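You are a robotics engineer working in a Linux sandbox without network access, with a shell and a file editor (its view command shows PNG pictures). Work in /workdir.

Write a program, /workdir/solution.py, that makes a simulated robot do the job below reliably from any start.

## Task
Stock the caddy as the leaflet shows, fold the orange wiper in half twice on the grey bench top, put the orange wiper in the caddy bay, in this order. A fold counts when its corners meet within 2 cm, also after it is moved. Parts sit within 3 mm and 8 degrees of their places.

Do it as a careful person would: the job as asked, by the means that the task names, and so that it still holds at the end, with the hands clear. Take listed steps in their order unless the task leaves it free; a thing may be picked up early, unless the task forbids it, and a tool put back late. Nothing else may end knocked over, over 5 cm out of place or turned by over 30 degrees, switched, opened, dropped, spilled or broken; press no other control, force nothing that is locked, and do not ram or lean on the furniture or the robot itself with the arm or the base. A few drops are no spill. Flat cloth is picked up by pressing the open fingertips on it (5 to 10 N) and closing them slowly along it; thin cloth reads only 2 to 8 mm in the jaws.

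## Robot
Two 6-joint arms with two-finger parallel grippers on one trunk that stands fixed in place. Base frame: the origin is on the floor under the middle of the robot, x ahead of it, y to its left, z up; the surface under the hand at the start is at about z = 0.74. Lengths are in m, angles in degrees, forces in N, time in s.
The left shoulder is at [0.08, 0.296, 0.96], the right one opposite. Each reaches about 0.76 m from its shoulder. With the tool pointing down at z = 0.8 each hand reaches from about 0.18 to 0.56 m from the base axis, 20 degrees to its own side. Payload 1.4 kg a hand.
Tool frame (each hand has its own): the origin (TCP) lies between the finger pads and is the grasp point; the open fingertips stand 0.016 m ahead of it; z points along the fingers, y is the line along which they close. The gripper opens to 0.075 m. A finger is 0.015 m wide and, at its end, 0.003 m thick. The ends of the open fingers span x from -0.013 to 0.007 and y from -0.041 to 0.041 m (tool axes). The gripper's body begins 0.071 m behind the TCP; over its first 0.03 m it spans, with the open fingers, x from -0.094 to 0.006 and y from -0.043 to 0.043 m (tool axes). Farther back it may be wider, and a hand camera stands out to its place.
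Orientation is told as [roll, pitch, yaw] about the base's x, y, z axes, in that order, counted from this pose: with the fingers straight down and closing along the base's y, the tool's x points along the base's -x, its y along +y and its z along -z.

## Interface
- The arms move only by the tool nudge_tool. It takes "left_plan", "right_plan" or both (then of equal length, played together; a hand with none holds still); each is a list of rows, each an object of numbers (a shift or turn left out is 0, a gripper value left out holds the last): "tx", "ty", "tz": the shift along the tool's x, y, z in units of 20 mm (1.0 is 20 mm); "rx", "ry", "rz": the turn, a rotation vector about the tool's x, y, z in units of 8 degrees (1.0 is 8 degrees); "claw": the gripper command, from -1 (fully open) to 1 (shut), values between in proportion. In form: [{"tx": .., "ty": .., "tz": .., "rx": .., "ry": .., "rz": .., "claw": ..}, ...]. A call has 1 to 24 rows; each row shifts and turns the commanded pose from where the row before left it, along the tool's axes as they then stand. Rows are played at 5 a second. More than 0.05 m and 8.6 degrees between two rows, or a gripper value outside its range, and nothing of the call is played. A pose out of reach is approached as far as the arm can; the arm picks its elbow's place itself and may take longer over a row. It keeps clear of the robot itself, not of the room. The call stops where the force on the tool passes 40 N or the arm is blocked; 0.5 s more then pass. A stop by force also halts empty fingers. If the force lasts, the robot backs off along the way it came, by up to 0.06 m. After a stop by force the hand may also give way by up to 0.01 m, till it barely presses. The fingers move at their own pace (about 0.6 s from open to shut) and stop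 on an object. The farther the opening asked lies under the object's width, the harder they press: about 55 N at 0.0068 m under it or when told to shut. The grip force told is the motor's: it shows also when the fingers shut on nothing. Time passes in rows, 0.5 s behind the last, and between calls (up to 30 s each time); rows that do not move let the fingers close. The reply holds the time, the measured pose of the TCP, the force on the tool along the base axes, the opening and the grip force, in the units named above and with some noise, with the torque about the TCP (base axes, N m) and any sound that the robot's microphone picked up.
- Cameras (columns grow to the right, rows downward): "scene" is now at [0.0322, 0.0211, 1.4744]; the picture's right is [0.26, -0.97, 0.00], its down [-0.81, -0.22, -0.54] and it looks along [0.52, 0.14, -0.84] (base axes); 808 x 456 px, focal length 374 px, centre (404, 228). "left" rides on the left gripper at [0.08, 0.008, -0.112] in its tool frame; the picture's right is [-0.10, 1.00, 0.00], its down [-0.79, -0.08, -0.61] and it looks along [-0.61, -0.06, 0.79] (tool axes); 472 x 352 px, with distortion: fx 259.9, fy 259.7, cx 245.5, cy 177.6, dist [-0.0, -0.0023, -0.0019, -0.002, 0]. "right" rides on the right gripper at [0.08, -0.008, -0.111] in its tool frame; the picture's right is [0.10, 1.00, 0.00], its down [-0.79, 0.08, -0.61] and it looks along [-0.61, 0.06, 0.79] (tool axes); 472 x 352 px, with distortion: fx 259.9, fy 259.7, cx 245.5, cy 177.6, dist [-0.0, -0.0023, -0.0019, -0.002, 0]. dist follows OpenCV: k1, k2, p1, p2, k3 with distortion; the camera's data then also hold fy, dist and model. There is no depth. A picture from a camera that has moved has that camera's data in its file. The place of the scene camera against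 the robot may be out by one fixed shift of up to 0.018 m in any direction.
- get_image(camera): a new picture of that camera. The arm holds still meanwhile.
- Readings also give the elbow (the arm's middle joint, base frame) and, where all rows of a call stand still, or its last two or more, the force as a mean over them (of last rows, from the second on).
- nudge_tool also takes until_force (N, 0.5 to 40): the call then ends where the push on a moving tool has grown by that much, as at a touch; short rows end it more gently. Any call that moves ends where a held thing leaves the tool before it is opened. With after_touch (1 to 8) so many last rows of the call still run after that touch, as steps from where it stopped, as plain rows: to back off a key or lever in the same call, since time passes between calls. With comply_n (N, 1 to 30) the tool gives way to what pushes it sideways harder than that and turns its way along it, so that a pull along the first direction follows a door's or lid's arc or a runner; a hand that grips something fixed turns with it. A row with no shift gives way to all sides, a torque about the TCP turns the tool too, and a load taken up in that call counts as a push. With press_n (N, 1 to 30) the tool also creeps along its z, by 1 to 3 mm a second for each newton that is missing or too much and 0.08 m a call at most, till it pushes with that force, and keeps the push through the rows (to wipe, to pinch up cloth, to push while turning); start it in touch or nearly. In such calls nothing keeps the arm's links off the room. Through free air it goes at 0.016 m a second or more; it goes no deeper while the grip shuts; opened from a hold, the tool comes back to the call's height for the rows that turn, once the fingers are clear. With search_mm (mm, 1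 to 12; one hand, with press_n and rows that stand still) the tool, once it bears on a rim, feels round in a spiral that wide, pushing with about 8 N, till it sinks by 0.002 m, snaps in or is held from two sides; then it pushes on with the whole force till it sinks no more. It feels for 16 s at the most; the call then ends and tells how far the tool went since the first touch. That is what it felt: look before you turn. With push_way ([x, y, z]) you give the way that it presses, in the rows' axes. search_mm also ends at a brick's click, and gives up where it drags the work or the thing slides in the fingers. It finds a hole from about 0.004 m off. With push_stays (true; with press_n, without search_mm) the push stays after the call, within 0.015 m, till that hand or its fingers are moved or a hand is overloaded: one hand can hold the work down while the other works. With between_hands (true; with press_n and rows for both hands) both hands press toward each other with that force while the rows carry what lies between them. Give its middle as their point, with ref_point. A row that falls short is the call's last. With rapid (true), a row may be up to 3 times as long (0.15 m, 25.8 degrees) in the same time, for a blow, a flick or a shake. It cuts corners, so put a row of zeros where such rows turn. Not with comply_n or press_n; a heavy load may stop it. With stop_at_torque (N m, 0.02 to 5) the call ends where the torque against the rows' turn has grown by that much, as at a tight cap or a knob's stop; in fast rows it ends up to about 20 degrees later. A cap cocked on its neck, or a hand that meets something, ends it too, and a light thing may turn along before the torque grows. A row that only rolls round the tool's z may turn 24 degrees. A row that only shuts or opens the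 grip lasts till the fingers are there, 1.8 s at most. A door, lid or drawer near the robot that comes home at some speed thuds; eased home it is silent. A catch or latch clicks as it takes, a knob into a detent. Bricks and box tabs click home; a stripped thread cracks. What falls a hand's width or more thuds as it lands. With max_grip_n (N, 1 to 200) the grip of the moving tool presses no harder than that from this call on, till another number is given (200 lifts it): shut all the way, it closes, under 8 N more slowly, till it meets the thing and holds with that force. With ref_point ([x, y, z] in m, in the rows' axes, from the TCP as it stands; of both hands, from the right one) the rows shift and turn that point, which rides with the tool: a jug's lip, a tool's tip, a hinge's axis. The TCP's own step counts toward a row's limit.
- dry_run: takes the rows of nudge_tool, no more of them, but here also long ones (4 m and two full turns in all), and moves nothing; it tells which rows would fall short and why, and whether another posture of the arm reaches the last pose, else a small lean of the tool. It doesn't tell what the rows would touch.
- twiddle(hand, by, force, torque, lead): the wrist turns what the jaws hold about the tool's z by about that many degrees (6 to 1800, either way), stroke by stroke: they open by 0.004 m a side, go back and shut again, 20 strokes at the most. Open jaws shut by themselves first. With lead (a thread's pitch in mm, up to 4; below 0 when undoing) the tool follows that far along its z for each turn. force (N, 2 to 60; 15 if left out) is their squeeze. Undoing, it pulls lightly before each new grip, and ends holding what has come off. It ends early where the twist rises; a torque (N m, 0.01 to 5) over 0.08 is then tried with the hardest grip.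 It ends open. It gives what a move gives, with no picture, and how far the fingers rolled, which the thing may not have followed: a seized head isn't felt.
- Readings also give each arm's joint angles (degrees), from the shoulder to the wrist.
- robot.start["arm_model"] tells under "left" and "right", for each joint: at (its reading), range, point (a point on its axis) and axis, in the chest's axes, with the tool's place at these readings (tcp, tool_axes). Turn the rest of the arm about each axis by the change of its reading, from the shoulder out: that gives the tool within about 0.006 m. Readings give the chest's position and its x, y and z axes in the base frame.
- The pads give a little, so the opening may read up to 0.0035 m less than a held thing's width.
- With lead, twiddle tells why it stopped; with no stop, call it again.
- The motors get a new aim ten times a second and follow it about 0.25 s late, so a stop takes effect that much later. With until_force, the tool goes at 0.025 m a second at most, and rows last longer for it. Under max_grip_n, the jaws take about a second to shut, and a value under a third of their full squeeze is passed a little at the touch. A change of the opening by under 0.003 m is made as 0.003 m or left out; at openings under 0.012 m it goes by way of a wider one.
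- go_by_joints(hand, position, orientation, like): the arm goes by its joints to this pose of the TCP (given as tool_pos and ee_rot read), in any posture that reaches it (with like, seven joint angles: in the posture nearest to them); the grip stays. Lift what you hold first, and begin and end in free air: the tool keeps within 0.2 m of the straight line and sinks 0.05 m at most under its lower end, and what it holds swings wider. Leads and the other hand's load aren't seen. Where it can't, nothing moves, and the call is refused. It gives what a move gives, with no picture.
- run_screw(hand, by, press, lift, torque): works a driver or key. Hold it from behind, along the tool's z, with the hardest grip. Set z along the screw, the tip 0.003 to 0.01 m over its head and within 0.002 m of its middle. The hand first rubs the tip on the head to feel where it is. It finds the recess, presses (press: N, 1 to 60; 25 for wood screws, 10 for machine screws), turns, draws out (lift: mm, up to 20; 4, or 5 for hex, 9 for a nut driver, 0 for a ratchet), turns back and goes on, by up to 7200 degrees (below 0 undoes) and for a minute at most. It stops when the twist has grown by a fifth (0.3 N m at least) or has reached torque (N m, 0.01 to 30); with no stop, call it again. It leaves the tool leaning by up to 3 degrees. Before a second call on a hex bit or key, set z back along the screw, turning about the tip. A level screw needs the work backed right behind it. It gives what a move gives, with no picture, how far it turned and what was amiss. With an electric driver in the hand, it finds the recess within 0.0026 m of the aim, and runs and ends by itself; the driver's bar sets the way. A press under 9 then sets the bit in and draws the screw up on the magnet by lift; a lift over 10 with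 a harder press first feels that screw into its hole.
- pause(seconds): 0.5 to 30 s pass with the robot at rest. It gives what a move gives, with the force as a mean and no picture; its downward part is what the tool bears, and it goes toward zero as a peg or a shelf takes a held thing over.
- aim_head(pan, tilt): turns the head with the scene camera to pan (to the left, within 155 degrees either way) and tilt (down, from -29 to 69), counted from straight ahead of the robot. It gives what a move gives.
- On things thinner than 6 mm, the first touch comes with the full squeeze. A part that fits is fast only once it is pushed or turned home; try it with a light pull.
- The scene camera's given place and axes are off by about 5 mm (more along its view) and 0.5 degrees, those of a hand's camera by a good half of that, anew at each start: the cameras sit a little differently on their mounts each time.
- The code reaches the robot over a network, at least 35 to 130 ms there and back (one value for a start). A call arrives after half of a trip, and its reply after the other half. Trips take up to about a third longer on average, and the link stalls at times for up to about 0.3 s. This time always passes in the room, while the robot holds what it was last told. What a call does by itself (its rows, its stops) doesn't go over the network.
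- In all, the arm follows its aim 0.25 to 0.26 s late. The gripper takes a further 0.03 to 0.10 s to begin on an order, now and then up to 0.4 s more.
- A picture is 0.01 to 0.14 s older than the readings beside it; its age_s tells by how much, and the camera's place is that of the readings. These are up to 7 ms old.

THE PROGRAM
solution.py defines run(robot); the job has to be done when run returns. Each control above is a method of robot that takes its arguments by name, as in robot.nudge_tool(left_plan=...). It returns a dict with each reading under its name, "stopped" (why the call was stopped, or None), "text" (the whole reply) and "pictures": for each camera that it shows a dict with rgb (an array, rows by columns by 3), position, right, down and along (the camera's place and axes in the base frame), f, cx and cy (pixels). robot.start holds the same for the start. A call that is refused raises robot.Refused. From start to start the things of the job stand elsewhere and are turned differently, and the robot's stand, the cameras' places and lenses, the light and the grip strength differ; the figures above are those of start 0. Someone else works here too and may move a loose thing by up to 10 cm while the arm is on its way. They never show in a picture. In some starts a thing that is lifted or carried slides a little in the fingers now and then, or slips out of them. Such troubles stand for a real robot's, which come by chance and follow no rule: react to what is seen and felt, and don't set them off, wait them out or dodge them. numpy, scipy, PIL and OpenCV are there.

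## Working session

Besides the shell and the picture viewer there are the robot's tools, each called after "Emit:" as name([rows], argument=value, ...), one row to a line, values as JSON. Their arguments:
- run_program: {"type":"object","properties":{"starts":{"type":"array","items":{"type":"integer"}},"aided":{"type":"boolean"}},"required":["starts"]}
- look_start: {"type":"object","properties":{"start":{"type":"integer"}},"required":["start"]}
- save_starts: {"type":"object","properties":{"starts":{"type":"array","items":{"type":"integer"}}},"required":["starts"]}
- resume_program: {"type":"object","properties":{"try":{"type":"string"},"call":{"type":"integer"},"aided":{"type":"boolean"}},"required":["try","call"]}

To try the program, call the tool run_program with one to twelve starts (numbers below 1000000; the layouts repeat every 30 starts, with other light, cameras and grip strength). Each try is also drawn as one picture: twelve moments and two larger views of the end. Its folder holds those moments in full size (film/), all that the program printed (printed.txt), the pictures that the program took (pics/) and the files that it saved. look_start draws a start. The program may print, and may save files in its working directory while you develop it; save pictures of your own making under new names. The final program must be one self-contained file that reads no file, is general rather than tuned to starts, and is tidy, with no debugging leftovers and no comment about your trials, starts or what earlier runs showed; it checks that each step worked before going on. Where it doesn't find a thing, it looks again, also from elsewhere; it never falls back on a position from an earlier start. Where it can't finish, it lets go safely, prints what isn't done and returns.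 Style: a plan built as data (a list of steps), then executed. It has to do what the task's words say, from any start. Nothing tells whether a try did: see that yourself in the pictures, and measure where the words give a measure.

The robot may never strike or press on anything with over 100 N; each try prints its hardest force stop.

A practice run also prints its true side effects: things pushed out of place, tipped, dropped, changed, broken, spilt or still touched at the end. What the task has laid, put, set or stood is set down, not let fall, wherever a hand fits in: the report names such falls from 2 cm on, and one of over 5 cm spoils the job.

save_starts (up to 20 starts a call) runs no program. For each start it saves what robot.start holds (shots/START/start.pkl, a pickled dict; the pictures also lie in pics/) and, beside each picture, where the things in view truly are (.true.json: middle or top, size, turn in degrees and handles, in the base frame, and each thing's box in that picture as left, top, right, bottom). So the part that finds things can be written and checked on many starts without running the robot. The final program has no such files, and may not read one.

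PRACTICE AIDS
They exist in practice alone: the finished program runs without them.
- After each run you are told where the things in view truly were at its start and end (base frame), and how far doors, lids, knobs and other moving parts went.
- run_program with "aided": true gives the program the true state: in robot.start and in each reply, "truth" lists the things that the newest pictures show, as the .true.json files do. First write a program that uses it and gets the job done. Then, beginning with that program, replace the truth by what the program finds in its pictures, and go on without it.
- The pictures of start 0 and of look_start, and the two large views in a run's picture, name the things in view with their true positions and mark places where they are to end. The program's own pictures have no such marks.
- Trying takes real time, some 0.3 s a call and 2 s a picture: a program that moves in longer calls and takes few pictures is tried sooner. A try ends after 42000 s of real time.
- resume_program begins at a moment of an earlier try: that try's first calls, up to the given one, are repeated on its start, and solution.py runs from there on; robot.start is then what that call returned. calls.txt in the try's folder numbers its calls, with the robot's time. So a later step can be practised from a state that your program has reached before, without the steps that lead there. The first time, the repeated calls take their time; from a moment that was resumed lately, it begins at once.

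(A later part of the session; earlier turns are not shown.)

```bash
cd /workdir/dev; cat > src/45_survey.py <<'E'
# ---------------------------------------------------------------- surveying the bench

PART_HAND = "left"
PART_CHART = Chart((0.14, -0.45), (0.90, 0.62), 0.002)
CLOSE_BY, GOOD_MATCH, GOOD_OUTLINE = 0.40, 0.42, 0.45


def bench_edge(view, starts, way):
    """How far the bench reaches along a way from a row of points, up to its dark trim or to what hides it."""
    steps = np.arange(0, 0.45, 0.002)
    light = np.median(view.sample(view.project(starts[:, None] + steps[:, None] * way), brightness(view.rgb)[..., 0]), 0)
    return steps[np.r_[light[:-3] - light[3:] > 0.25, True].argmax() + 2]


def find_leaflet(view, caddy):
    """The pose of the pale board that leans back behind the caddy."""
    edge = [(0, y, 0) for y in np.linspace(-0.19, 0.19, 16)] + [(0, y, z) for y in (-0.21, 0.21) for z in np.linspace(0.015, 0.07, 5)]
    outward = np.array([(0, 0, -0.007)] * 16 + [(0, -0.008, 0)] * 5 + [(0, 0.008, 0)] * 5)
    places = (Chart((0.15, -0.25), (0.40, 0.2), 0.006).points(BENCH_Z) + caddy[:3, 3]).reshape(-1, 1, 3)
    light, best = brightness(view.smooth)[..., 0], (-np.inf, None)
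    for heading in range(-15, 16, 3):
        axes = Rotation.from_euler("yz", [LEAFLET_LEAN, heading], degrees=True).as_matrix()
        inner, outer = (view.sample(view.project(places + (edge + side * outward) @ axes.T), light) for side in (-1, 1))
        scores = (np.clip(inner - outer, -0.1, 0.3) + np.clip(inner - brightness(bench_colour(view)), -0.3, 0.2)).mean(1)
        best = max(best, (scores.max(), pose_of(places[scores.argmax(), 0], axes)), key=lambda each: each[0])
    return best[1]


def find_room(view):
    """The caddy, the bench's front edge, the wall beside it and the leaflet, from a scene picture."""
    caddy = find_caddy(view)
    if caddy is None:
        raise Trouble("the caddy is not seen")
    x, y = caddy[:2, 3]
    beside = Chart((x - 0.1, y + 0.2), (x + 0.3, y + 0.2), 0.01).points(BENCH_Z)[:, 0]
    before = Chart((x - 0.1, y - 0.4), (x - 0.1, y + 0.3), 0.01).points(BENCH_Z)[0]
    return Room(caddy, x - 0.095 - bench_edge(view, before, level(180)), y + 0.204 + bench_edge(view, beside, level(90)), find_leaflet(view, caddy))


def open_places(view, room):
    """The chart's points on whatever a part could rest on, and which of them the view is good for."""
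    places = PART_CHART.points(0.0)
    places[..., 2] = room.floor(places)
    eye, local = (carry(np.linalg.inv(room.leaflet), each) for each in (view.eye, places))
    on_board = eye + (local - eye) * (eye[0] / np.minimum(eye[0] - local[..., :1], -1e-6))
    behind = (local[..., 0] > -0.005) & (box_distance(on_board, *LEAFLET_BOX) < 0.005)
    near = view.tool is None or np.linalg.norm(places - view.eye, axis=-1) < CLOSE_BY
    return places, (places[..., 0] > room.front - 0.025) & (places[..., 1] < room.wall) & ~behind & near


def likely_parts(maps, kind, places, allowed, lying, hidden):
    """The few places where a kind fits a view best, standing or lying."""
    pivot = 0.3 * kind.heights[2]
    pivots = places + UP * (kind.radius if lying else pivot)
    painted = maps.view.sample(maps.view.project(pivots), maps[kind.paint]) > 0.3
    cells = np.argwhere(allowed & ndimage.binary_dilation(painted, iterations=3))
    cells = cells[::1 + len(cells) // (3000 if lying else 20000)]
    if not len(cells):
        return []
    axes, pivots = level(np.arange(0, 360, 15)) if lying else [UP], pivots[tuple(cells.T)]
    scores = np.array([match_part(maps, kind, pivots - pivot * axis, axis, hidden) for axis in axes])
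    parts = []
    while len(parts) < 4 and scores.max() > 0.2:
        turn, best = np.unravel_index(scores.argmax(), scores.shape)
        parts.append(Part(kind, pivots[best] - pivot * axes[turn], axes[turn]))
        scores[:, np.linalg.norm(pivots - pivots[best], axis=1) < 0.012] = 0
    return parts


def find_parts(view, room, kinds):
    """Those of the kinds that a view shows; what fits best is taken first and is not taken for anything else."""
    maps, (places, allowed) = PaintMaps(view), open_places(view, room)
    found = {kind: part for kind, part in room.parts.items() if kind not in kinds}
    for lying in (False, True):
        hidden = cover(view, found.values())
        options = [part for kind in kinds if kind not in found for part in likely_parts(maps, kind, places, allowed, lying, hidden)]
        while options:
            scores = [match_part(maps, part.kind, part.foot[None], part.axis, hidden)[0] for part in options]
            best = options[np.argmax(scores)]
            dbg('find', view.n, lying, best.kind.name, best.foot, round(max(scores), 2))  #dbg
            if max(scores) < GOOD_MATCH:
                break
            found[best.kind] = best
            hidden = cover(view, found.values(), grow=1)
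            options = [part for part in options if part.kind != best.kind and best.distance(part.middle) > 0]
    return {kind: found[kind] for kind in kinds if kind in found}


def hidden_for(view, room, part):
    """A test for a part's points that a view does not show: behind nearer parts or fingers, or within the deck."""
    ahead = [other for other in room.parts.values() if other.kind != part.kind
             and np.linalg.norm(other.foot - view.eye) < np.linalg.norm(part.foot - view.eye)]
    covered = cover(view, ahead)

    def hidden(points):
        below = np.maximum(DECK_Z + 0.001 - points[..., 2:], 0) / (view.eye[2] - points[..., 2:])
        return covered(points) | ((below[..., 0] > 0) & (room.floor(points + below * (view.eye - points)) == DECK_Z))

    return hidden


def sight_part(view, room, part, within=0.012):
    """A resting part as a hand's picture shows it near its place; or None."""
    hidden, upright = hidden_for(view, room, part), part.tilt < 45
    shifts = Chart((-within,) * 2, (within,) * 2, 0.001 if upright else 0.002).points(0).reshape(-1, 3)
    axes = [UP] if upright else level(heading_of(part.axis) + np.arange(-20, 21, 5))
    part, score = best_match(PaintMaps(view), part, shifts, axes, hidden, part.kind.length / 3)
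    height = BAY_Z if part.seated else room.floor(part.middle) + (0 if upright else part.kind.radius)
    slack = np.radians(3 if part.seated or not upright else 0.3)
    part, share = fit_part(view, part, hidden, lambda each: np.r_[(each.foot[2] - height) / 0.0008, (each.axis[:2] if upright else each.axis[2:]) / slack])
    dbg_part('sight', view, room, part, score, share)  #dbg
    return replace(part, sure=True) if score > GOOD_MATCH and share > GOOD_OUTLINE else None


def in_sight(pose, points):
    """Which points a hand's camera sees from close by and clear of the fingers."""
    local = carry(np.linalg.inv(pose), points) - CAMERA_PLACE
    slope, aside = (local[:, :2] / np.maximum(local[:, 2:], 1e-3)).T
    return (np.abs(slope + 0.38) < 0.22) & (np.abs(aside) < 0.6) & (np.linalg.norm(local, axis=1) < CLOSE_BY - 0.03)


def inspect_parts(rig, room):
    """Make sure of the loose parts from close by, and search the bench for those that were not seen."""
    unseen = Chart((room.front + 0.05, -0.15), (room.caddy[0, 3] + 0.25, room.wall - 0.1), 0.1).points(BENCH_Z).reshape(-1, 3)
    eyes, looks = [], dict.fromkeys(KINDS, 0)
    while True:
        wanted = [kind for kind in KINDS if kind not in room.parts or not room.parts[kind].sure]
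        wanted = [kind for kind in wanted if not (room.held and room.held.kind == kind)]
        unsure = [kind for kind in wanted if kind in room.parts]
        targets = np.array([room.parts[kind].middle for kind in unsure]) if unsure else unseen
        if not wanted or not len(targets):
            return
        first = targets[:, 0].argmin()
        poses = viewpoints(room, PART_HAND, targets[first])
        pose = max(poses, default=None, key=lambda pose: in_sight(pose, targets).sum() - gap(rig.arms[PART_HAND].pose, pose)[1] / 100
                   - 3 * sum(gap(pose, eye)[0] < 0.08 for eye in eyes))
        shown = np.arange(len(targets)) == first
        if pose is not None:
            travel(rig, room, {PART_HAND: pose}, height=BENCH_Z + 0.16, rest=1)
            view, eyes, shown = rig.look(PART_HAND), eyes + [pose], shown | in_sight(pose, targets)
            for kind, part in find_parts(view, room, wanted).items():
                room.parts.update({kind: seen} if (seen := sight_part(view, room, part, 0.003)) else {})
        unseen = unseen if unsure else unseen[~shown]
        for kind in np.array(unsure, object)[shown] if unsure else ():
            looks[kind] += 1
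            if looks[kind] > 2 and not room.parts[kind].sure:
                del room.parts[kind]


def survey_room(rig, room):
    """Look over the whole bench anew; the parts that sit in the caddy go with it."""
    park(rig, room)
    view = rig.look("scene")
    seen = find_room(view)
    room.leaflet = seen.leaflet
    if (np.array(gap(room.caddy, seen.caddy)) > (0.006, 1.5)).any():
        room.caddy = seen.caddy
    room.parts = {kind: replace(kind.seat(room.caddy), sure=True) for kind, part in room.parts.items() if part.seated}
    room.parts |= find_parts(view, room, [kind for kind in KINDS if kind not in room.parts and not (room.held and room.held.kind == kind)])


E
cat > src/50_stocking.py <<'E'
# ---------------------------------------------------------------- stocking the caddy

PART_GRIP = 20.0
# Where a part's axis crosses the pads, in the tool's frame: well inside, near the rear corner, near the front corner.
PAD_POINTS = np.array([(-0.003, 0, 0.004), (0.001, 0, 0.011), (-0.006, 0, 0.012)])
TOOL_Y = np.array([0.0, 1.0, 0.0])
TAKING_GAP, LEAVING_GAP, OVER, CLEAR, DETOUR = 0.012, 0.008, 0.031, 0.105, 25.0


@dataclass
class Way:
    """How the hand comes to a part's place: how the part lies in the tool's frame and where the tool's y points.

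    The hand comes straight down from a height, and to that height from above and behind.
    """

    held: Part
    across: np.ndarray = None
    height: float = OVER
    cost: float = np.inf

    def pose(self, place, rise=0.0):
        return shifted(place.frame(self.across) @ np.linalg.inv(self.held.frame(TOOL_Y)), rise * UP)

    def clear_of(self, place):
        pose = self.pose(place)
        return shifted(pose, backing(pose[:3, :3]))


def backing(axes):
    """The shift from a part's place to above all parts, so far back that the hand's camera shows the place."""
    lean = np.degrees(np.arccos(np.clip(-axes[..., 2:, 2], -1, 1)))
    return CLEAR * UP - unit(axes[..., 2] * [1, 1, 0]) * 0.003 * np.clip(lean - 20, 0, 45)


def width_held(held):
    """The part's width where its axis passes nearest to the pads' middle."""
    height = (PAD_POINTS[0] - held.foot) @ held.axis
    return 2 * held.kind.radius_at(min(height - 0.006, held.kind.length - 0.001))


def grips_for(kind, plain=False):
    """The ways in which a part may lie in the tool's frame, and what each costs."""
    height = np.clip(kind.shoulder - 0.007, 0.037, 0.058)
    spots = [(height, PAD_POINTS[0], 0), (height, PAD_POINTS[1], 5), (height, PAD_POINTS[2], 5)]
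    if kind.radii[-2] > 0.007 and kind.length > kind.shoulder:
        spots.append((kind.length - 0.002, PAD_POINTS[2], 15))
    grips = [(Part(kind, point - height * axis, axis), cost + (angle / 40) ** 2)
             for height, point, cost in spots[:1 if plain else None] for angle in range(-140, 141, 5)
             for axis in [-np.array([np.sin(np.radians(angle)), 0, np.cos(np.radians(angle))])]]
    return [held for held, _ in grips], np.array([cost for _, cost in grips])


def ways_to(room, place, grips, play):
    """For each grip the cheapest way to a place, with the jaws open by a play."""
    kind = place.kind
    across = level(np.arange(0, 360, 6)) @ place.frame()[:3, :3].T
    in_hand = np.linalg.inv([held.frame(TOOL_Y) for held in grips])
    poses = place.frame(across) @ in_hand[:, None]
    points, axes = poses[..., :3, 3], poses[..., :3, :3]
    fits = (axes[..., 2, 2] < -0.15) & ((points + tip_in(axes))[..., 2] - 0.04 * np.abs(axes[..., 2, 1]) > room.floor(place.middle) - 0.0005)
    fits[fits] = in_reach(PART_HAND, points[fits] + [[0 * UP], [OVER * UP]], axes[fits], 0.004, 6).all(0)
    grip, spin = np.nonzero(fits)
    points, axes, widths = points[fits], axes[fits], np.array([width_held(held) for held in grips])[grip]
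    near = replace(room, parts={each: part for each, part in room.parts.items() if each != kind and np.linalg.norm(part.foot - place.foot) < 0.25})
    load = place.foot + np.linspace(kind.radius, kind.length - 0.006, 4)[:, None] * place.axis

    def cost_at(shifts, loaded=True):
        gaps = np.zeros(len(points))
        for width in np.unique(widths.round(4)):
            some = widths.round(4) == width
            middles, radii = arm_balls(PART_HAND, (points + shifts)[some], axes[some], width + play)
            gaps[some] = near.clearance((middles, radii + 0.004 * (radii > 0.0075)))
        if loaded:
            gaps = np.minimum(gaps, near.distance(load + (shifts + 0 * points)[:, None]).min(1) - kind.radius)
        return crowding(gaps, 0.007) + 1000 * np.maximum(-gaps, 0) + 500 * ~in_reach(PART_HAND, points + shifts, axes, 0.004, 6)

    angles, spare = solve_arm(PART_HAND, points, axes)
    back, ways = backing(axes), [Way(held) for held in grips]
    costs = (angles[:, 5] / 70) ** 4 + 0.2 * crowding(spare + 0.006, 0.04) + np.maximum(cost_at(0, False), cost_at(OVER * UP)) + cost_at(back)
    rising = [cost_at((2 * OVER * UP + back) / 3) + cost_at((OVER * UP + 2 * back) / 3), 2 + cost_at(0.06 * UP) + cost_at(0.09 * UP)]
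    for k, (cost, steep) in enumerate(zip(costs + np.min(rising, 0), np.argmin(rising, 0))):
        if cost < min(ways[grip[k]].cost, 250):
            ways[grip[k]] = Way(grips[grip[k]], across[spin[k]], (OVER, 0.09)[steep], cost)
    return ways


def costs_to(room, place, grips):
    return np.array([way.cost for way in ways_to(room, place, grips, LEAVING_GAP if place.seated else TAKING_GAP)])


def spare_places(room, kind, lying):
    """Free places for a part at several distances from the arm, standing and, if asked, lying."""
    points = Chart((room.front + 0.05, room.caddy[1, 3] - 0.05), (0.6, room.wall - 0.08), 0.01).points(0.0).reshape(-1, 3)
    points[:, 2] = room.floor(points)
    free = room.distance(points + 0.015 * UP, but=kind)
    reach, places = np.linalg.norm((points - arm_root(PART_HAND))[:, :2], axis=1), []
    for wanted in (0.3, 0.38, 0.46, 0.54):
        best = (np.minimum(free, 0.09) - np.abs(reach - wanted)).argmax()
        if free[best] > 0.035:
            places.append(Part(kind, points[best]))
        if lying and free[best] > 0.055 and wanted < 0.5:
            outward = heading_of(points[best] - arm_root(PART_HAND))
            places += [Part(kind, points[best] + kind.radius * UP - axis * kind.length / 2, axis) for axis in level(outward + np.arange(0, 360, 90))]
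    return places


def plan_leg(room, kind):
    """The way to take a part, unless it is held, and where to put it: into its socket, or down for a better grip."""
    seat, part = kind.seat(room.caddy), room.parts.get(kind)
    for plain in (True, False):
        grips, own = ([room.held], 0) if room.held else grips_for(kind, plain)
        takes = [Way(room.held, cost=0.0)] if room.held else ways_to(room, part, grips, TAKING_GAP)
        costs = own + np.array([way.cost for way in takes])
        totals = costs + costs_to(room, seat, grips)
        dbg('direct', kind.name, plain, round(costs.min(), 1), round(totals.min(), 1))  #dbg
        if totals.min() < (150 if room.held else 45 if plain else 70):
            return takes[totals.argmin()], seat, totals.min()
    if np.isinf(costs.min()):
        return None, None, np.inf
    lying = room.held.axis[2] > -0.5 if room.held else part.tilt > 45
    places, (every, dear) = [seat] + spare_places(room, kind, lying), grips_for(kind)
    table = np.array([costs_to(room, place, every) for place in places])
    legs, to_go = DETOUR + (table[:, None] + table + dear).min(-1), np.r_[0, [np.inf] * (len(places) - 1)]
    for _ in range(2):
        to_go = np.minimum(to_go, (legs + to_go).min(1))
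    totals = costs + (np.array([costs_to(room, place, grips) for place in places]) if room.held else table) + to_go[:, None]
    place, grip = np.unravel_index(totals.argmin(), totals.shape)
    dbg('detour', kind.name, places[place].foot, places[place].axis, round(totals.min(), 1))  #dbg
    return takes[grip], places[place], totals.min()


E
python3 - <<'E'
p='src/40_room.py'; s=open(p).read()
s=s.replace('''    parts: dict = field(default_factory=dict)
    goes: list = field(default_factory=list)
''','''    parts: dict = field(default_factory=dict)
    held: Part = None
    goes: list = field(default_factory=list)

    def floor(self, points):
        """The height of what lies under points: the bench, the bay's floor or the rest of the caddy."""
        local = carry(np.linalg.inv(self.caddy), points)[..., :2]
        in_bay, on_caddy = (np.abs(local - BAY_MIDDLE[:2]) < BAY_HALF).all(-1), (np.abs(local) < CADDY_HALF).all(-1)
        return np.select([in_bay, on_caddy], [BAY_Z, DECK_Z], BENCH_Z)
''')
open(p,'w').write(s)
p='src/30_deck.py'; s=open(p).read()
a=s.index('def deck_viewpoints'); b=s.index('def calibrate')
s=s[:a]+'''def viewpoints(room, hand, target):
    """Tool poses, well clear of everything, from which the hand's camera sees a point from close by."""
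    twist, lean, roll, distance, aside = np.array(list(product(
        range(-100, 101, 20), range(-15, 76, 15), (-40, -20, 0, 20, 40), np.arange(0.18, 0.4, 0.05), (-0.25, 0, 0.25)))).T
    axes = tool_axes(heading_of(target - arm_root(hand)) + twist, lean, roll)
    sights = unit(np.einsum("nij,jn->ni", axes, [0 * aside - 0.36, aside, 0 * aside + 0.93]))
    points = target - distance[:, None] * sights - axes @ CAMERA_PLACE
    fits = in_reach(hand, points, axes, spare=0.025, room=12) & (sights[:, 2] < -0.55) & (points[:, 2] > BENCH_Z + 0.135)
    points, axes, distance = points[fits], axes[fits], distance[fits]
    middles, radii = balls = arm_balls(hand, points, axes, FULL_OPENING)
    free = ((replace(room, parts={}).clearance(balls) > 0.05) & ((middles[..., 2] - radii).min(1) > BENCH_Z + 0.125)
            & (balls_apart(balls, balls_at(other(hand), park_pose(other(hand)))) > 0.07))
    free &= distance <= max([0.29, *np.sort(distance[free])[:45]])
    return np.array([pose_of(point, each) for point, each in zip(points[free], axes[free])])


def deck_viewpoints(room, hand, count=11):
    """Viewpoints of the deck in postures as unlike as can be."""
    poses = viewpoints(room, hand, carry(room.caddy, [0.096, 0.0, DECK_Z]))
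    angles = solve_arm(hand, poses[:, :3, 3], poses[:, :3, :3])[0] * [2, 1.5, 1, 1.3, 1.3, 0.7]
    apart = cdist(angles, angles)
    chosen = [apart.sum(1).argmin()]
    while len(chosen) < count:
        chosen.append(apart[chosen].min(0).argmax())
    return poses[sorted(chosen, key=lambda k: angles[k, 5])]


'''+s[b:]
open(p,'w').write(s)
p='dbg.py'; s=open(p).read()
s+='''
def true_of(room,kind):
    t=_D.truth.get(kind.name); c=_D.truth.get('care caddy')
    if not t or not c: return None
    M=getattr(_D,'M',None)
    if M is None: M=room.caddy@np.linalg.inv(caddy_pose(*c['centre'][:2],c['yaw']+90))
    return carry(M,t['centre']),t['tilt']
def dbg_part(tag,view,room,part,*a):
    t=true_of(room,part.kind)
    dbg(tag,getattr(view,'n',''),part.kind.name,np.round(a,2),*(() if t is None else ('err',np.round(1e3*(part.middle-t[0]),1),'tilt',round(part.tilt,1),t[1])))
'''
s=s.replace("def dbg_view(rig,camera,view):\n    d=dict(vars(view));","def dbg_view(rig,camera,view):\n    view.n=_D.n; d=dict(vars(view));")
s=s.replace("v.calls=d['calls']; return v","v.calls=d['calls']; v.n=f[-14:]; return v")
open(p,'w').write(s)
E
python3 build.py; cat > q5.py <<'E'
from q1 import *
import lib
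lib.dbg=lambda *a:L.append(a)
for run in RUNS:
    L=[]; v=load_view(f'../runs/{run}/v000_scene.pkl'); v.pose=v.given; t0=time.time()
    room=find_room(v); t1=time.time(); M=to_mine(run,v.truth,room.caddy); x,y=room.caddy[:2,3]
    lib._D.truth=v.truth; ref=dev_room(room.caddy).leaflet; ref[:3,3]=carry(M,ref[:3,3])
    P=find_parts(v,room,KINDS); sc={a[3]:a[5] for a in L if a[5]>=GOOD_MATCH}
    print(run[4:].ljust(8),np.round([x-room.front,room.wall-y],3),np.round(1e3*(room.leaflet-ref)[:2,3]),round(gap(room.leaflet,ref)[1]),' '.join(f"{sc[k.name]:.2f}/{1e3*np.linalg.norm(P[k].foot-true_part(k,v.truth,M).foot):.0f}" if k in P and k.name in v.truth else '----' for k in KINDS),round(t1-t0,1),round(time.time()-t1,1),[a[2:] for a in L if a[5]<GOOD_MATCH or a[2]])
E
python3 q5.py
```

```text
start25  [0.157 0.382] [2. 2.] 2 0.78/3 0.76/4 0.86/3 0.68/4 0.79/2 0.85/3 0.86/4 0.57/202 0.91/4 0.59/4 0.2 1.2 [(False, 'loupe', array([0.426, 0.068, 0.764]), np.float64(0.38)), (True, 'loupe', array([0.188 , 0.0974, 0.751 ]), np.float64(0.57))]
start3   [0.189 0.386] [-50.  37.] 6 0.83/6 0.67/10 0.85/3 0.76/8 0.85/2 0.75/12 0.81/3 0.72/6 0.91/3 0.52/3 0.2 1.0 []
start5   [0.189 0.38 ] [-53.  -8.] 9 0.86/1 0.57/26 0.92/3 0.89/5 0.71/5 0.86/2 0.88/3 0.79/3 0.92/4 0.52/6 0.2 1.3 [(False, 'spirit bottle', array([0.602, 0.11 , 0.764]), np.float64(0.24)), (True, 'spirit bottle', array([0.498 , 0.5301, 0.753 ]), np.float64(0.57))]
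start6   [0.189 0.384] [-32.  46.] 12 0.89/3 0.80/7 0.95/5 0.84/5 0.88/3 0.85/6 0.86/3 0.73/5 0.93/5 0.70/1 0.2 0.9 []
start0   [0.191 0.386] [-39. -87.] 0 0.88/4 0.88/9 0.91/6 0.83/4 0.90/5 0.85/2 0.92/3 0.82/4 0.91/4 0.59/3 0.2 0.9 []
start10  [0.189 0.384] [-11. 140.] 3 0.80/5 0.84/5 0.89/4 0.57/4 0.83/5 0.81/7 0.82/2 0.70/2 0.88/2 0.54/2 0.2 1.0 []
start22  [0.187 0.384] [11. 74.] 3 0.86/3 0.84/8 0.85/2 0.82/6 0.88/4 0.91/5 0.82/6 0.49/1 0.92/5 0.50/4 0.2 0.9 []
start15  [0.189 0.38 ] [ -9. -28.] 3 0.83/1 0.72/3 0.78/2 0.71/5 0.80/1 0.86/2 0.79/3 0.76/4 0.86/3 0.75/1 0.2 0.9 []
start1   [0.191 0.386] [17. 83.] 3 0.77/6 0.80/11 0.83/2 0.85/8 0.85/5 0.85/3 0.88/6 0.74/6 0.90/4 0.58/2 0.2 0.9 []
start2   [0.189 0.376] [ 20. -16.] 3 0.79/3 0.91/2 0.91/4 0.70/1 0.81/4 0.86/2 0.85/1 0.77/4 0.91/2 0.55/3 0.2 1.0 []
start4   [0.189 0.374] [-12.  80.] 3 0.86/5 0.79/5 0.92/2 0.66/3 0.78/5 0.83/4 0.85/5 0.70/6 0.89/5 0.54/7 0.2 0.9 []
start7   [0.193 0.382] [-38. -62.] 15 0.87/2 0.90/6 0.95/1 0.67/3 0.76/1 0.88/4 0.86/6 0.46/312 0.94/5 0.66/4 0.2 1.0 []
start26  [0.187 0.38 ] [14. 97.] 6 0.88/2 0.93/2 0.91/2 0.76/2 0.83/3 0.88/4 0.85/2 0.75/2 0.94/1 0.78/0 0.2 0.9 []
start9   [0.189 0.38 ] [ 14. 103.] 0 0.80/0 0.85/0 0.80/4 0.74/2 0.68/1 0.83/1 0.83/2 0.74/5 0.92/2 0.48/4 0.2 1.0 []
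```

```bash
cd /workdir/dev; python3 - <<'E'
p='src/20_view.py'; s=open(p).read()
a=s.index('    def hidden(self, points)'); b=s.index('    def sample('); s=s[:a]+s[b:]
open(p,'w').write(s)
p='src/35_parts.py'; s=open(p).read()
s=s.replace("np.linalg.norm(hue) > 0.22 else 0.8","np.linalg.norm(hue) > 0.12 else 0.8")
s=s.replace('''def cover(view, parts=(), grow=2):
    """A test for points that lie outside a view, or in it where the camera's own fingers or these parts show."""''','''def cover(view, parts=(), grow=2, arms=True):
    """A test for points that lie outside a view, or in it where the robot or these parts show."""''')
s=s.replace('''        solids.append(carry(view.tool, list(product((-0.094, 0.008), (-0.06, 0.06), (-0.062, -0.1)))))
''','''        solids.append(carry(view.tool, list(product((-0.094, 0.008), (-0.06, 0.06), (-0.062, -0.1)))))
    else:
        solids.append(np.array(list(product(*zip(np.maximum(TRUNK[0], (0, -1, 0)), TRUNK[1])))))
    for middles, radii in view.arms_in_view if arms else ():
        solids += list(middles[:, None] + (1.3 * radii[:, None, None] + 0.005) * level(np.arange(0, 360, 30)) @ view.pose[:3, :3].T)
''')
open(p,'w').write(s)
p='src/60_wiper.py'; s=open(p).read()
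s=s.replace("~cover(view, grow=3)(","~cover(view, grow=3, arms=False)(").replace("~view.hidden(self.points)","~cover(view)(self.points)")
open(p,'w').write(s)
E
grep -n "\.hidden(" src/*.py; python3 build.py; sed -i 's/,\[a\[2:\] for a in L.*$/,[a[2:4] for a in L if a[5]<GOOD_MATCH or a[2]])/' q5.py; python3 q5.py
cat > q6.py <<'E'
from q1 import *
import lib; lib.dbg=lambda *a:None
ims=[]
for run in RUNS[1:13]:
    v=load_view(f'../runs/{run}/v000_scene.pkl'); v.pose=v.given; room=find_room(v); im=v.rgb.clip(0,255).astype('uint8').copy()
    q=v.project(carry(room.leaflet,[(0,-.21,0),(0,.21,0),(0,.21,.323),(0,-.21,.323)])); cv2.polylines(im,[np.round(q).astype('int32')],True,(255,0,0))
    ims.append(im[20:240,180:500])
cv2.imwrite('../view/v.png',np.vstack([np.hstack(ims[k:k+4]) for k in (0,4,8)])[...,::-1])
E
python3 q6.py
```

```text
start25  [0.157 0.382] [2. 2.] 2 0.78/3 0.76/4 0.86/3 0.68/4 0.79/2 0.85/3 0.86/4 0.57/598 0.91/4 0.85/3 0.2 1.3 [(False, 'loupe'), (True, 'loupe')]
start3   [0.189 0.386] [-50.  37.] 6 0.83/6 0.67/10 0.85/3 0.76/8 0.85/2 0.75/12 0.81/3 0.72/6 0.91/3 0.78/4 0.2 1.0 []
start5   [0.189 0.38 ] [-53.  -8.] 9 0.86/1 ---- 0.92/3 0.89/5 0.71/5 0.83/2 0.88/3 0.79/3 0.92/4 0.77/4 0.2 1.2 [(False, 'spirit bottle'), (True, 'spirit bottle')]
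start6   [0.189 0.384] [-32.  46.] 12 0.89/3 0.80/7 0.95/5 0.84/5 0.88/3 0.85/6 0.86/3 0.73/5 0.93/5 0.85/3 0.2 1.0 []
start0   [0.191 0.386] [-39. -87.] 0 0.88/4 0.88/9 0.91/6 0.83/4 0.90/5 0.85/2 0.92/3 0.82/4 0.91/4 0.83/4 0.2 1.1 []
start10  [0.189 0.384] [-11. 140.] 3 0.80/5 0.84/5 0.89/4 0.57/4 0.83/5 0.81/7 0.82/2 0.70/2 0.88/2 0.79/2 0.2 1.1 []
start22  [0.187 0.384] [11. 74.] 3 0.86/3 0.84/8 0.85/2 0.82/6 0.88/4 0.91/5 0.82/6 0.49/1 0.92/5 0.74/3 0.2 0.9 []
start15  [0.189 0.38 ] [ -9. -28.] 3 0.83/1 0.72/3 0.78/2 0.71/5 0.80/1 0.86/2 0.79/3 0.76/4 0.86/3 0.87/1 0.2 1.0 []
start1   [0.191 0.386] [17. 83.] 3 0.77/6 0.80/11 0.83/2 0.85/8 0.85/5 0.85/3 0.88/6 0.74/6 0.90/4 0.84/2 0.2 1.0 []
start2   [0.189 0.376] [ 20. -16.] 3 0.79/3 0.91/2 0.91/4 0.70/1 0.81/4 0.86/2 0.85/1 0.77/4 0.91/2 0.81/1 0.3 1.2 []
start4   [0.189 0.374] [-12.  80.] 3 0.86/5 0.79/5 0.92/2 0.66/3 0.78/5 0.83/4 0.85/5 0.70/6 0.89/5 0.82/3 0.3 1.0 []
start7   [0.193 0.382] [-38. -62.] 15 0.87/2 0.90/6 0.95/1 0.67/3 0.76/1 0.88/4 0.86/6 0.55/5 0.94/5 0.87/4 0.2 0.9 []Traceback (most recent call last):
  File "/workdir/dev/q5.py", line 8, in <module>
    P=find_parts(v,room,KINDS); sc={a[3]:a[5] for a in L if a[5]>=GOOD_MATCH}
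  File "/workdir/dev/lib.py", line 1373, in find_parts
    hidden = cover(view, found.values())
  File "/workdir/dev/lib.py", line 1101, in cover
    for middles, radii in view.arms_in_view if arms else ():
                          ^^^^^^^^^^^^^^^^^
AttributeError: 'View' object has no attribute 'arms_in_view'
```

View /workdir/view/v.png

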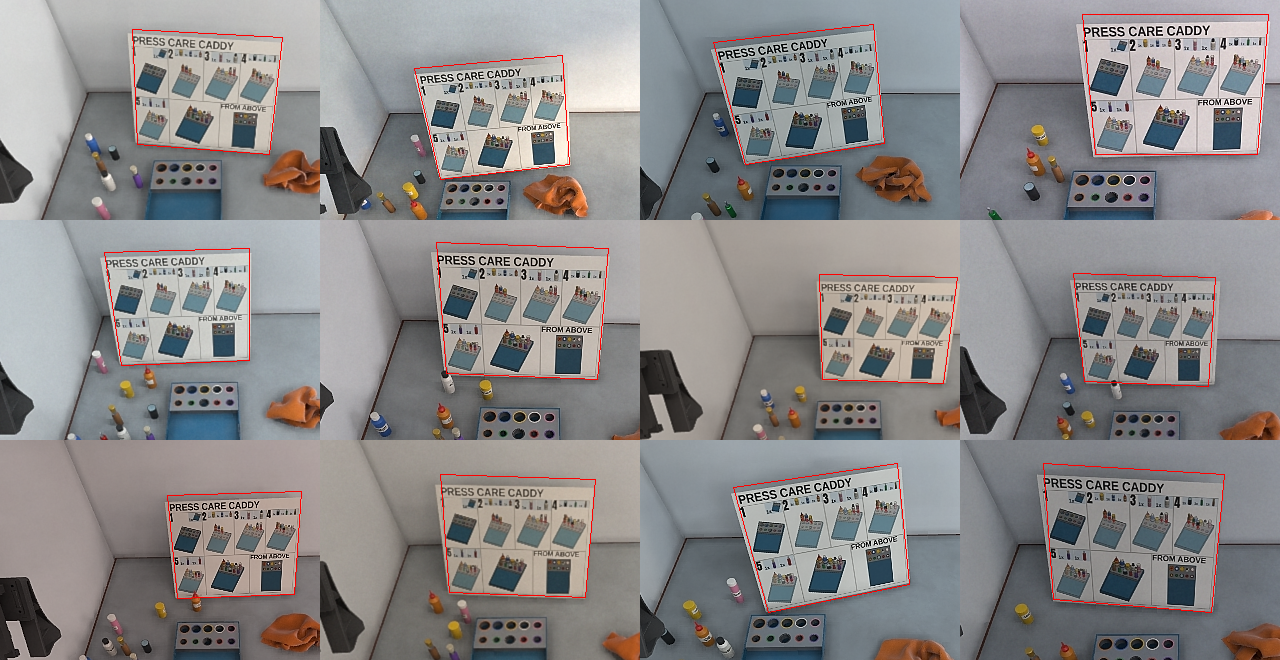

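```bash
cd /workdir/dev; sed -i 's/for heading in range(-15, 16, 3):/for heading in range(-24, 25, 3):/; s/looks\[kind\] > 2/looks[kind] > 1/' src/45_survey.py
sed -i 's/np.maximum(TRUNK\[0\], (0, -1, 0)), TRUNK\[1\]))))/np.maximum(TRUNK[0], (0, -1, 0)), np.add(TRUNK[1], 0.005)))))/' src/35_parts.py
sed -i "s/v=View.__new__(View); vars(v)/v=View.__new__(View); v.arms_in_view=[]; vars(v)/" dbg.py; python3 build.py; python3 q5.py | sed -n '1p;13,14p'
cat > q7.py <<'E'
from tu import *
import lib
L=[]; lib.dbg=lambda *a:L.append(a); S=[]
def dp(tag,view,room,part,score,share): S.append((part.kind.name,score,share,*(1e3*(part.foot-P[part.kind].foot)),np.linalg.norm(part.foot-view.eye)))
lib.dbg_part=dp
for run in ['007_start25','007_start26','007_start3','007_start5','007_start6','007_start9']:
    sv=load_view(f'../runs/{run}/v015_scene.pkl'); room=find_room(sv); room.caddy=runcal(run)['caddy']
    vs=[load_view(f) for f in sorted(glob.glob(f'../runs/{run}/v*_left.pkl'))[7:]]; M=to_mine(run,vs[0].truth); P={k:true_part(k,vs[0].truth,M) for k in KINDS}; t0=time.time()
    for v in vs:
        room.parts={}; F=find_parts(v,room,KINDS); room.parts=F
        for k,p in F.items():
            q=sight_part(v,room,p,0.003)
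            if q and q.apart(P[k])>0.008: print('WRONG',run,v.n,np.round(S[-1][1:],2),k.name,round(q.tilt))
    print(run,(time.time()-t0)/len(vs))
for k in KINDS:
    a=np.array([s[1:] for s in S if s[0]==k.name]); g=a[np.hypot(a[:,2],a[:,3])<8]
    print(k.name.ljust(14),len(g),len(a),'score',np.percentile(g[:,0],[0,20,50]).round(2),'share',np.percentile(g[:,1],[0,20,50]).round(2),'err',g[:,2:5].mean(0).round(1),g[:,2:5].std(0).round(1))
E
python3 q7.py
cat > q8.py <<'E'
from rooms import *
import sys,time
L=[]; lib.dbg=lambda *a:L.append(a)
def desc(w,p):
    z=w.pose(p)[:3,2]; return f"{np.degrees(np.arccos(-z[2])):.0f}"
for n in map(int,sys.argv[1:]) if sys.argv[1:] else range(30):
    t=truth(n); room=room_of(n); room.parts={k:Part(k,at_height(t[k.name]['centre'],BENCH_Z)) for k in KINDS if k.name in t}; out=[]; t0=time.time()
    for k in list(room.parts):
        for leg in range(3):
            w,place,cost=plan_leg(room,k)
            if w is None or np.isinf(cost): out.append(k.name[:4]+':FAIL'); room.parts[k]=k.seat(room.caddy); break
            out.append(f"{'' if place.seated else '>'}{desc(w,room.parts[k])}/{w.cost:.0f}/{cost:.0f}"); room.parts[k]=place
            if place.seated: break
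    print(n,' '.join(out),round(time.time()-t0))
E
python3 q8.py
```

```text
start25  [0.157 0.382] [2. 2.] 2 0.78/3 0.76/4 0.86/3 0.68/4 0.79/2 0.85/3 0.86/4 0.57/598 0.91/4 0.86/3 0.3 1.2 [(False, 'loupe'), (True, 'loupe')]
start26  [0.187 0.38 ] [14. 97.] 6 0.88/2 0.93/2 0.91/2 0.79/2 0.83/3 0.88/4 0.85/2 0.75/2 0.94/1 0.89/0 0.3 1.0 []
start9   [0.189 0.38 ] [ 14. 103.] 0 0.80/0 0.85/0 0.80/4 0.74/2 0.68/1 0.83/1 0.83/2 0.74/5 0.92/2 0.75/2 0.3 1.0 []
WRONG 007_start25 /v017_left.pkl [  0.52   0.66  21.63 -11.35   9.06   0.29] brass brush 89
WRONG 007_start25 /v018_left.pkl [ 0.89  0.69 -3.88  8.45  0.49  0.3 ] oil bottle 0
WRONG 007_start25 /v018_left.pkl [ 0.96  0.6  -4.07  8.43  0.09  0.26] grease pot 0
WRONG 007_start25 /v018_left.pkl [  0.66   0.55  30.51 -10.59  12.09   0.38] polish bottle 87
WRONG 007_start25 /v018_left.pkl [ 0.7   0.72  9.21  0.14 -0.02  0.4 ] swab tube 0
WRONG 007_start25 /v018_left.pkl [ 0.67  0.49 -2.96 10.62  0.14  0.29] brass brush 0
WRONG 007_start25 /v018_left.pkl [  0.65   0.63 394.69 -91.76  10.98   0.38] loupe 90
WRONG 007_start25 /v019_left.pkl [ 0.84  0.66 -9.89 13.18  0.1   0.27] swab tube 0
WRONG 007_start25 /v019_left.pkl [  0.58   0.52 429.83 -63.21   0.09   0.29] loupe 0
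WRONG 007_start25 /v022_left.pkl [  0.52   0.57 -44.18  30.3   33.99   0.4 ] swab tube 90
WRONG 007_start25 /v023_left.pkl [  0.55   0.63 -47.92   6.43  13.98   0.37] oil bottle 89
WRONG 007_start25 /v024_left.pkl [  0.55   0.66 -45.53   7.24  14.04   0.37] oil bottle 90
WRONG 007_start25 /v024_left.pkl [   0.71    0.47 -191.71  214.37   12.      0.35] polish bottle 90
WRONG 007_start25 /v024_left.pkl [ 0.43  0.45 -6.63  6.48  0.01  0.23] bristle brush 0
WRONG 007_start25 /v025_left.pkl [  0.55   0.6  -45.58   5.34  13.98   0.37] oil bottle 90
WRONG 007_start25 /v025_left.pkl [   0.7     0.51 -192.21  214.19   12.      0.35] polish bottle 90
WRONG 007_start25 /v025_left.pkl [   0.5     0.48   10.73 -115.89   10.98    0.24] loupe 90
007_start25 2.011631894111633
WRONG 007_start26 /v016_left.pkl [  0.75   0.62 438.6   -5.12  11.97   0.37] polish bottle 90
WRONG 007_start26 /v017_left.pkl [ 0.88  0.84 -6.4   9.04  0.44  0.33] oil bottle 0
WRONG 007_start26 /v017_left.pkl [ 0.74  0.45 -5.85  7.58  0.22  0.27] swab tube 0
WRONG 007_start26 /v017_left.pkl [ 0.73  0.79 -6.37  8.48  1.03  0.3 ] brass brush 0
WRONG 007_start26 /v018_left.pkl [  0.88   0.56 429.68 -14.52  11.89   0.29] polish bottle 90
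WRONG 007_start26 /v021_left.pkl [  0.85   0.46 423.4  -39.97  12.     0.38] polish bottle 90
WRONG 007_start26 /v022_left.pkl [   0.48    0.46  211.93 -119.73   35.91    0.36] polish bottle 92
WRONG 007_start26 /v024_left.pkl [  0.89   0.6  -18.63  -2.15  13.     0.4 ] grease pot 90
WRONG 007_start26 /v025_left.pkl [  0.72   0.6  -63.55 -59.81  12.94   0.39] grease pot 91
007_start26 2.038218450546265
WRONG 007_start3 /v016_left.pkl [ 0.95  0.78 -6.96  7.01  0.11  0.26] no-go gauge 0
WRONG 007_start3 /v016_left.pkl [ 0.8   0.8  -7.78  8.41 -0.06  0.39] bristle brush 0
WRONG 007_start3 /v017_left.pkl [   0.78    0.55  168.62 -105.61   12.16    0.32] polish bottle 90
WRONG 007_start3 /v019_left.pkl [ 0.92  0.95 -5.67  6.04  0.17  0.31] loupe 0
WRONG 007_start3 /v019_left.pkl [ 0.91  0.51 -5.21  7.06  0.51  0.26] bristle brush 0
WRONG 007_start3 /v021_left.pkl [ 0.88  0.7  -6.8   5.74  0.6   0.29] spirit bottle 0
WRONG 007_start3 /v021_left.pkl [  0.88   0.45 169.26 -99.36  12.11   0.34] polish bottle 90
WRONG 007_start3 /v021_left.pkl [ 0.92  0.86 -6.39  7.21  0.26  0.28] loupe 0
WRONG 007_start3 /v022_left.pkl [   0.5     0.52   34.99 -179.59   13.      0.55] spirit bottle 88
WRONG 007_start3 /v022_left.pkl [ 0.73  0.66 24.69  4.49  0.04  0.41] polish bottle 0
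WRONG 007_start3 /v022_left.pkl [   0.55    0.48 -136.93 -100.3     0.04    0.38] loupe 0
WRONG 007_start3 /v023_left.pkl [  0.87   0.48 171.18 -98.94  12.2    0.3 ] polish bottle 90
WRONG 007_start3 /v023_left.pkl [ 0.77  0.86 -4.61  6.94  0.51  0.24] loupe 0
WRONG 007_start3 /v024_left.pkl [   0.62    0.59 -121.04 -103.68    0.01    0.36] loupe 0
007_start3 1.8360784292221068
WRONG 007_start5 /v016_left.pkl [   0.76    0.51  253.85 -213.14   12.03    0.34] polish bottle 90
WRONG 007_start5 /v017_left.pkl [ 0.83  0.66 -6.73  5.09  0.51  0.38] swab tube 0
WRONG 007_start5 /v017_left.pkl [ 0.55  0.72 -5.5   7.    0.42  0.3 ] loupe 0
WRONG 007_start5 /v018_left.pkl [ 0.57  0.48 21.31 39.07 -0.    0.3 ] spirit bottle 0
WRONG 007_start5 /v020_left.pkl [  0.57   0.52 284.72   9.35  11.01   0.38] loupe 90
WRONG 007_start5 /v024_left.pkl [   0.45    0.65 -264.89  135.01    8.99    0.28] brass brush 90
WRONG 007_start5 /v025_left.pkl [   0.48    0.45 -233.87  -74.88   -0.05    0.24] loupe 0
007_start5 1.6608989000320435
WRONG 007_start6 /v017_left.pkl [ 0.63  0.5  -8.55  6.35  0.51  0.23] spirit bottle 0
WRONG 007_start6 /v018_left.pkl [ 0.79  0.84 -4.3   8.48  0.93  0.34] oil bottle 0
WRONG 007_start6 /v024_left.pkl [  0.61   0.5  250.04 -92.61  16.     0.41] polish bottle 90
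WRONG 007_start6 /v024_left.pkl [   0.78    0.49 -294.3  -106.04    0.      0.24] loupe 0
WRONG 007_start6 /v025_left.pkl [  0.57   0.63 215.64 -76.79  36.03   0.32] polish bottle 90
007_start6 1.8383156538009644
WRONG 007_start9 /v017_left.pkl [ 0.89  0.98 -6.94 12.2   0.94  0.33] oil bottle 0
WRONG 007_start9 /v017_left.pkl [ 0.79  0.57 -1.9   7.98  0.    0.24] spirit bottle 0
WRONG 007_start9 /v017_left.pkl [ 0.54  0.88 -5.87 10.14  0.59  0.41] swab tube 0
WRONG 007_start9 /v017_left.pkl [ 0.79  0.94 -7.05 11.69  0.56  0.36] brass brush 0
WRONG 007_start9 /v017_left.pkl [ 0.68  0.62 -0.91  8.37  0.    0.3 ] bristle brush 0
WRONG 007_start9 /v018_left.pkl [   0.45    0.52  352.23 -118.79   11.      0.26] loupe 90
WRONG 007_start9 /v019_left.pkl [ 0.82  0.69 -3.45  7.63  0.44  0.36] grease pot 0
WRONG 007_start9 /v019_left.pkl [  0.66   0.52 372.36  15.04  11.06   0.33] loupe 90
WRONG 007_start9 /v023_left.pkl [   0.49    0.61  -65.65 -162.53   36.      0.36] polish bottle 90
WRONG 007_start9 /v024_left.pkl [  0.44   0.65 -16.41  -0.4   12.     0.35] polish bottle 90
007_start9 1.669213318824768
oil bottle     33 40 score [0.75 0.83 0.89] share [0.58 0.69 0.83] err [-2.7  2.3  0.6] [1.6 2.  0.2]
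spirit bottle  25 48 score [0.54 0.78 0.88] share [0.43 0.53 0.64] err [-2.   2.8  0.3] [1.5 2.1 0.2]
grease pot     27 36 score [0.65 0.77 0.91] share [0.43 0.54 0.64] err [-1.6  2.8  0.2] [1.9 1.7 0.2]
polish bottle  17 53 score [0.65 0.71 0.78] share [0.47 0.54 0.57] err [-0.4  2.5  0.2] [1.7 1.9 0.1]
swab tube      30 37 score [0.46 0.73 0.84] share [0.45 0.5  0.57] err [-1.7  2.3  0.3] [2.4 2.2 0.3]
brass brush    30 39 score [0.59 0.74 0.84] share [0.32 0.57 0.74] err [-2.2  3.3  0.4] [2.3 1.8 0.2]
go gauge       21 23 score [0.61 0.69 0.81] share [0.4  0.71 0.82] err [-2.7  2.3  0.1] [2.5 2.  0.2]
loupe          16 60 score [0.44 0.58 0.72] share [0.65 0.69 0.87] err [-1.5  2.8  0.2] [1.7 2.  0.2]
no-go gauge    19 22 score [0.42 0.83 0.93] share [0.28 0.7  0.83] err [-2.5  2.   0.1] [2.3 1.8 0.2]
bristle brush  18 23 score [0.39 0.75 0.81] share [0.49 0.56 0.65] err [-3.   1.7  0.3] [2.5 1.5 0.1]
0 15/0/0 45/0/8 25/0/1 25/0/0 20/0/0 0/0/1 5/0/3 10/0/3 15/0/0 7
1 5/0/0 10/0/0 poli:FAIL 20/0/0 20/0/0 0/0/0 0/3/5 0/0/1 15/0/0 9
2 oil :FAIL 55/0/12 40/0/7 35/0/2 35/0/1 20/0/0 15/0/4 15/0/7 20/0/5 25/0/0 7
3 30/0/1 50/0/17 35/0/17 40/0/9 40/0/1 25/0/0 15/0/7 55/0/13 25/0/6 30/0/1 5
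4 30/0/1 35/0/5 35/0/5 30/0/1 30/0/1 20/0/0 5/0/2 10/0/5 15/0/4 20/0/0 7
5 15/0/0 40/0/2 20/0/1 20/0/0 55/0/2 20/0/0 0/0/1 25/0/11 0/0/1 15/0/0 7
6 25/0/0 70/3/21 55/0/13 40/0/7 35/0/1 20/0/0 20/1/6 55/0/13 20/0/5 25/0/0 7
7 15/0/0 40/0/2 25/1/2 20/0/0 35/0/1 20/0/0 0/2/3 15/0/7 0/0/1 15/0/0 7
8 35/0/1 50/0/17 55/0/13 40/3/11 45/0/1 20/0/0 15/1/8 20/0/9 25/0/6 30/0/1 5
9 20/0/0 55/0/18 40/0/7 35/0/2 50/0/2 20/0/0 15/0/4 15/0/7 20/0/5 25/0/0 6
10 35/0/1 50/0/17 55/0/13 45/0/9 20/0/0 40/0/7 25/0/11 30/0/8 35/0/1 5
11 20/0/0 35/0/5 35/0/5 30/0/1 35/0/1 20/0/0 5/0/2 25/1/12 15/0/4 20/0/0 7
12 20/0/0 spir:FAIL 30/0/8 35/1/2 30/0/1 20/0/0 5/0/2 10/0/5 15/0/4 20/0/0 8
13 20/0/0 35/0/5 35/0/5 30/0/1 30/0/1 20/0/0 5/0/2 10/0/5 15/0/4 20/0/0 7
14 20/0/0 40/0/7 40/0/7 55/0/10 35/0/1 20/0/0 15/0/4 loup:FAIL 20/0/5 25/0/0 7
15 20/0/0 40/0/7 40/0/7 35/0/2 35/0/1 20/0/0 15/0/4 15/0/7 20/0/5 25/0/0 6
16 45/0/1 40/0/16 40/0/7 35/0/2 35/0/1 20/0/0 15/0/4 15/0/7 20/0/5 25/0/0 8
17 30/0/1 50/3/20 40/0/1 50/0/2 20/0/0 35/0/8 25/0/11 30/0/8 35/0/1 4
18 30/0/1 45/0/17 55/0/13 40/0/9 40/0/1 20/0/0 15/0/7 20/0/9 25/0/6 30/0/1 5
19 5/0/0 25/1/2 40/1/8 30/0/1 20/0/0 20/0/0 5/1/2 0/0/2 0/0/1 15/0/0 9
20 35/0/1 45/0/6 25/0/1 25/0/1 25/0/0 20/0/0 0/0/1 0/0/3 10/0/3 15/0/0 8
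21 30/0/1 35/0/5 25/0/8 30/0/1 20/0/0 5/2/4 30/0/12 15/0/4 20/0/0 6
22 10/0/0 40/0/7 25/0/1 25/0/0 30/0/1 5/0/1 0/0/0 0/0/2 10/0/2 15/0/0 7
23 30/0/1 50/0/17 55/0/13 45/0/9 50/0/2 25/0/0 30/0/8 25/0/11 30/0/8 35/0/1 5
24 55/0/2 50/0/17 55/1/14 45/0/9 45/2/3 20/0/0 30/1/8 25/0/11 30/0/8 35/0/1 5
25 0/0/0 5/0/0 35/1/6 15/0/0 20/0/0 20/0/0 0/0/0 35/0/7 0/0/1 10/1/2 8
26 5/0/0 15/0/3 25/0/1 15/1/1 20/0/0 20/0/0 0/0/0 0/0/2 0/0/1 15/0/0 9
27 40/0/1 50/0/17 55/0/13 45/1/10 50/0/2 20/0/0 30/0/8 25/0/11 30/0/8 35/0/1 5
28 25/0/0 40/0/7 40/0/2 35/0/1 10/0/0 15/0/4 15/0/7 20/0/5 25/0/0 6
29 50/0/2 45/0/12 55/1/14 40/0/7 35/0/1 20/0/0 20/0/6 20/0/9 20/0/5 25/0/0 6
```

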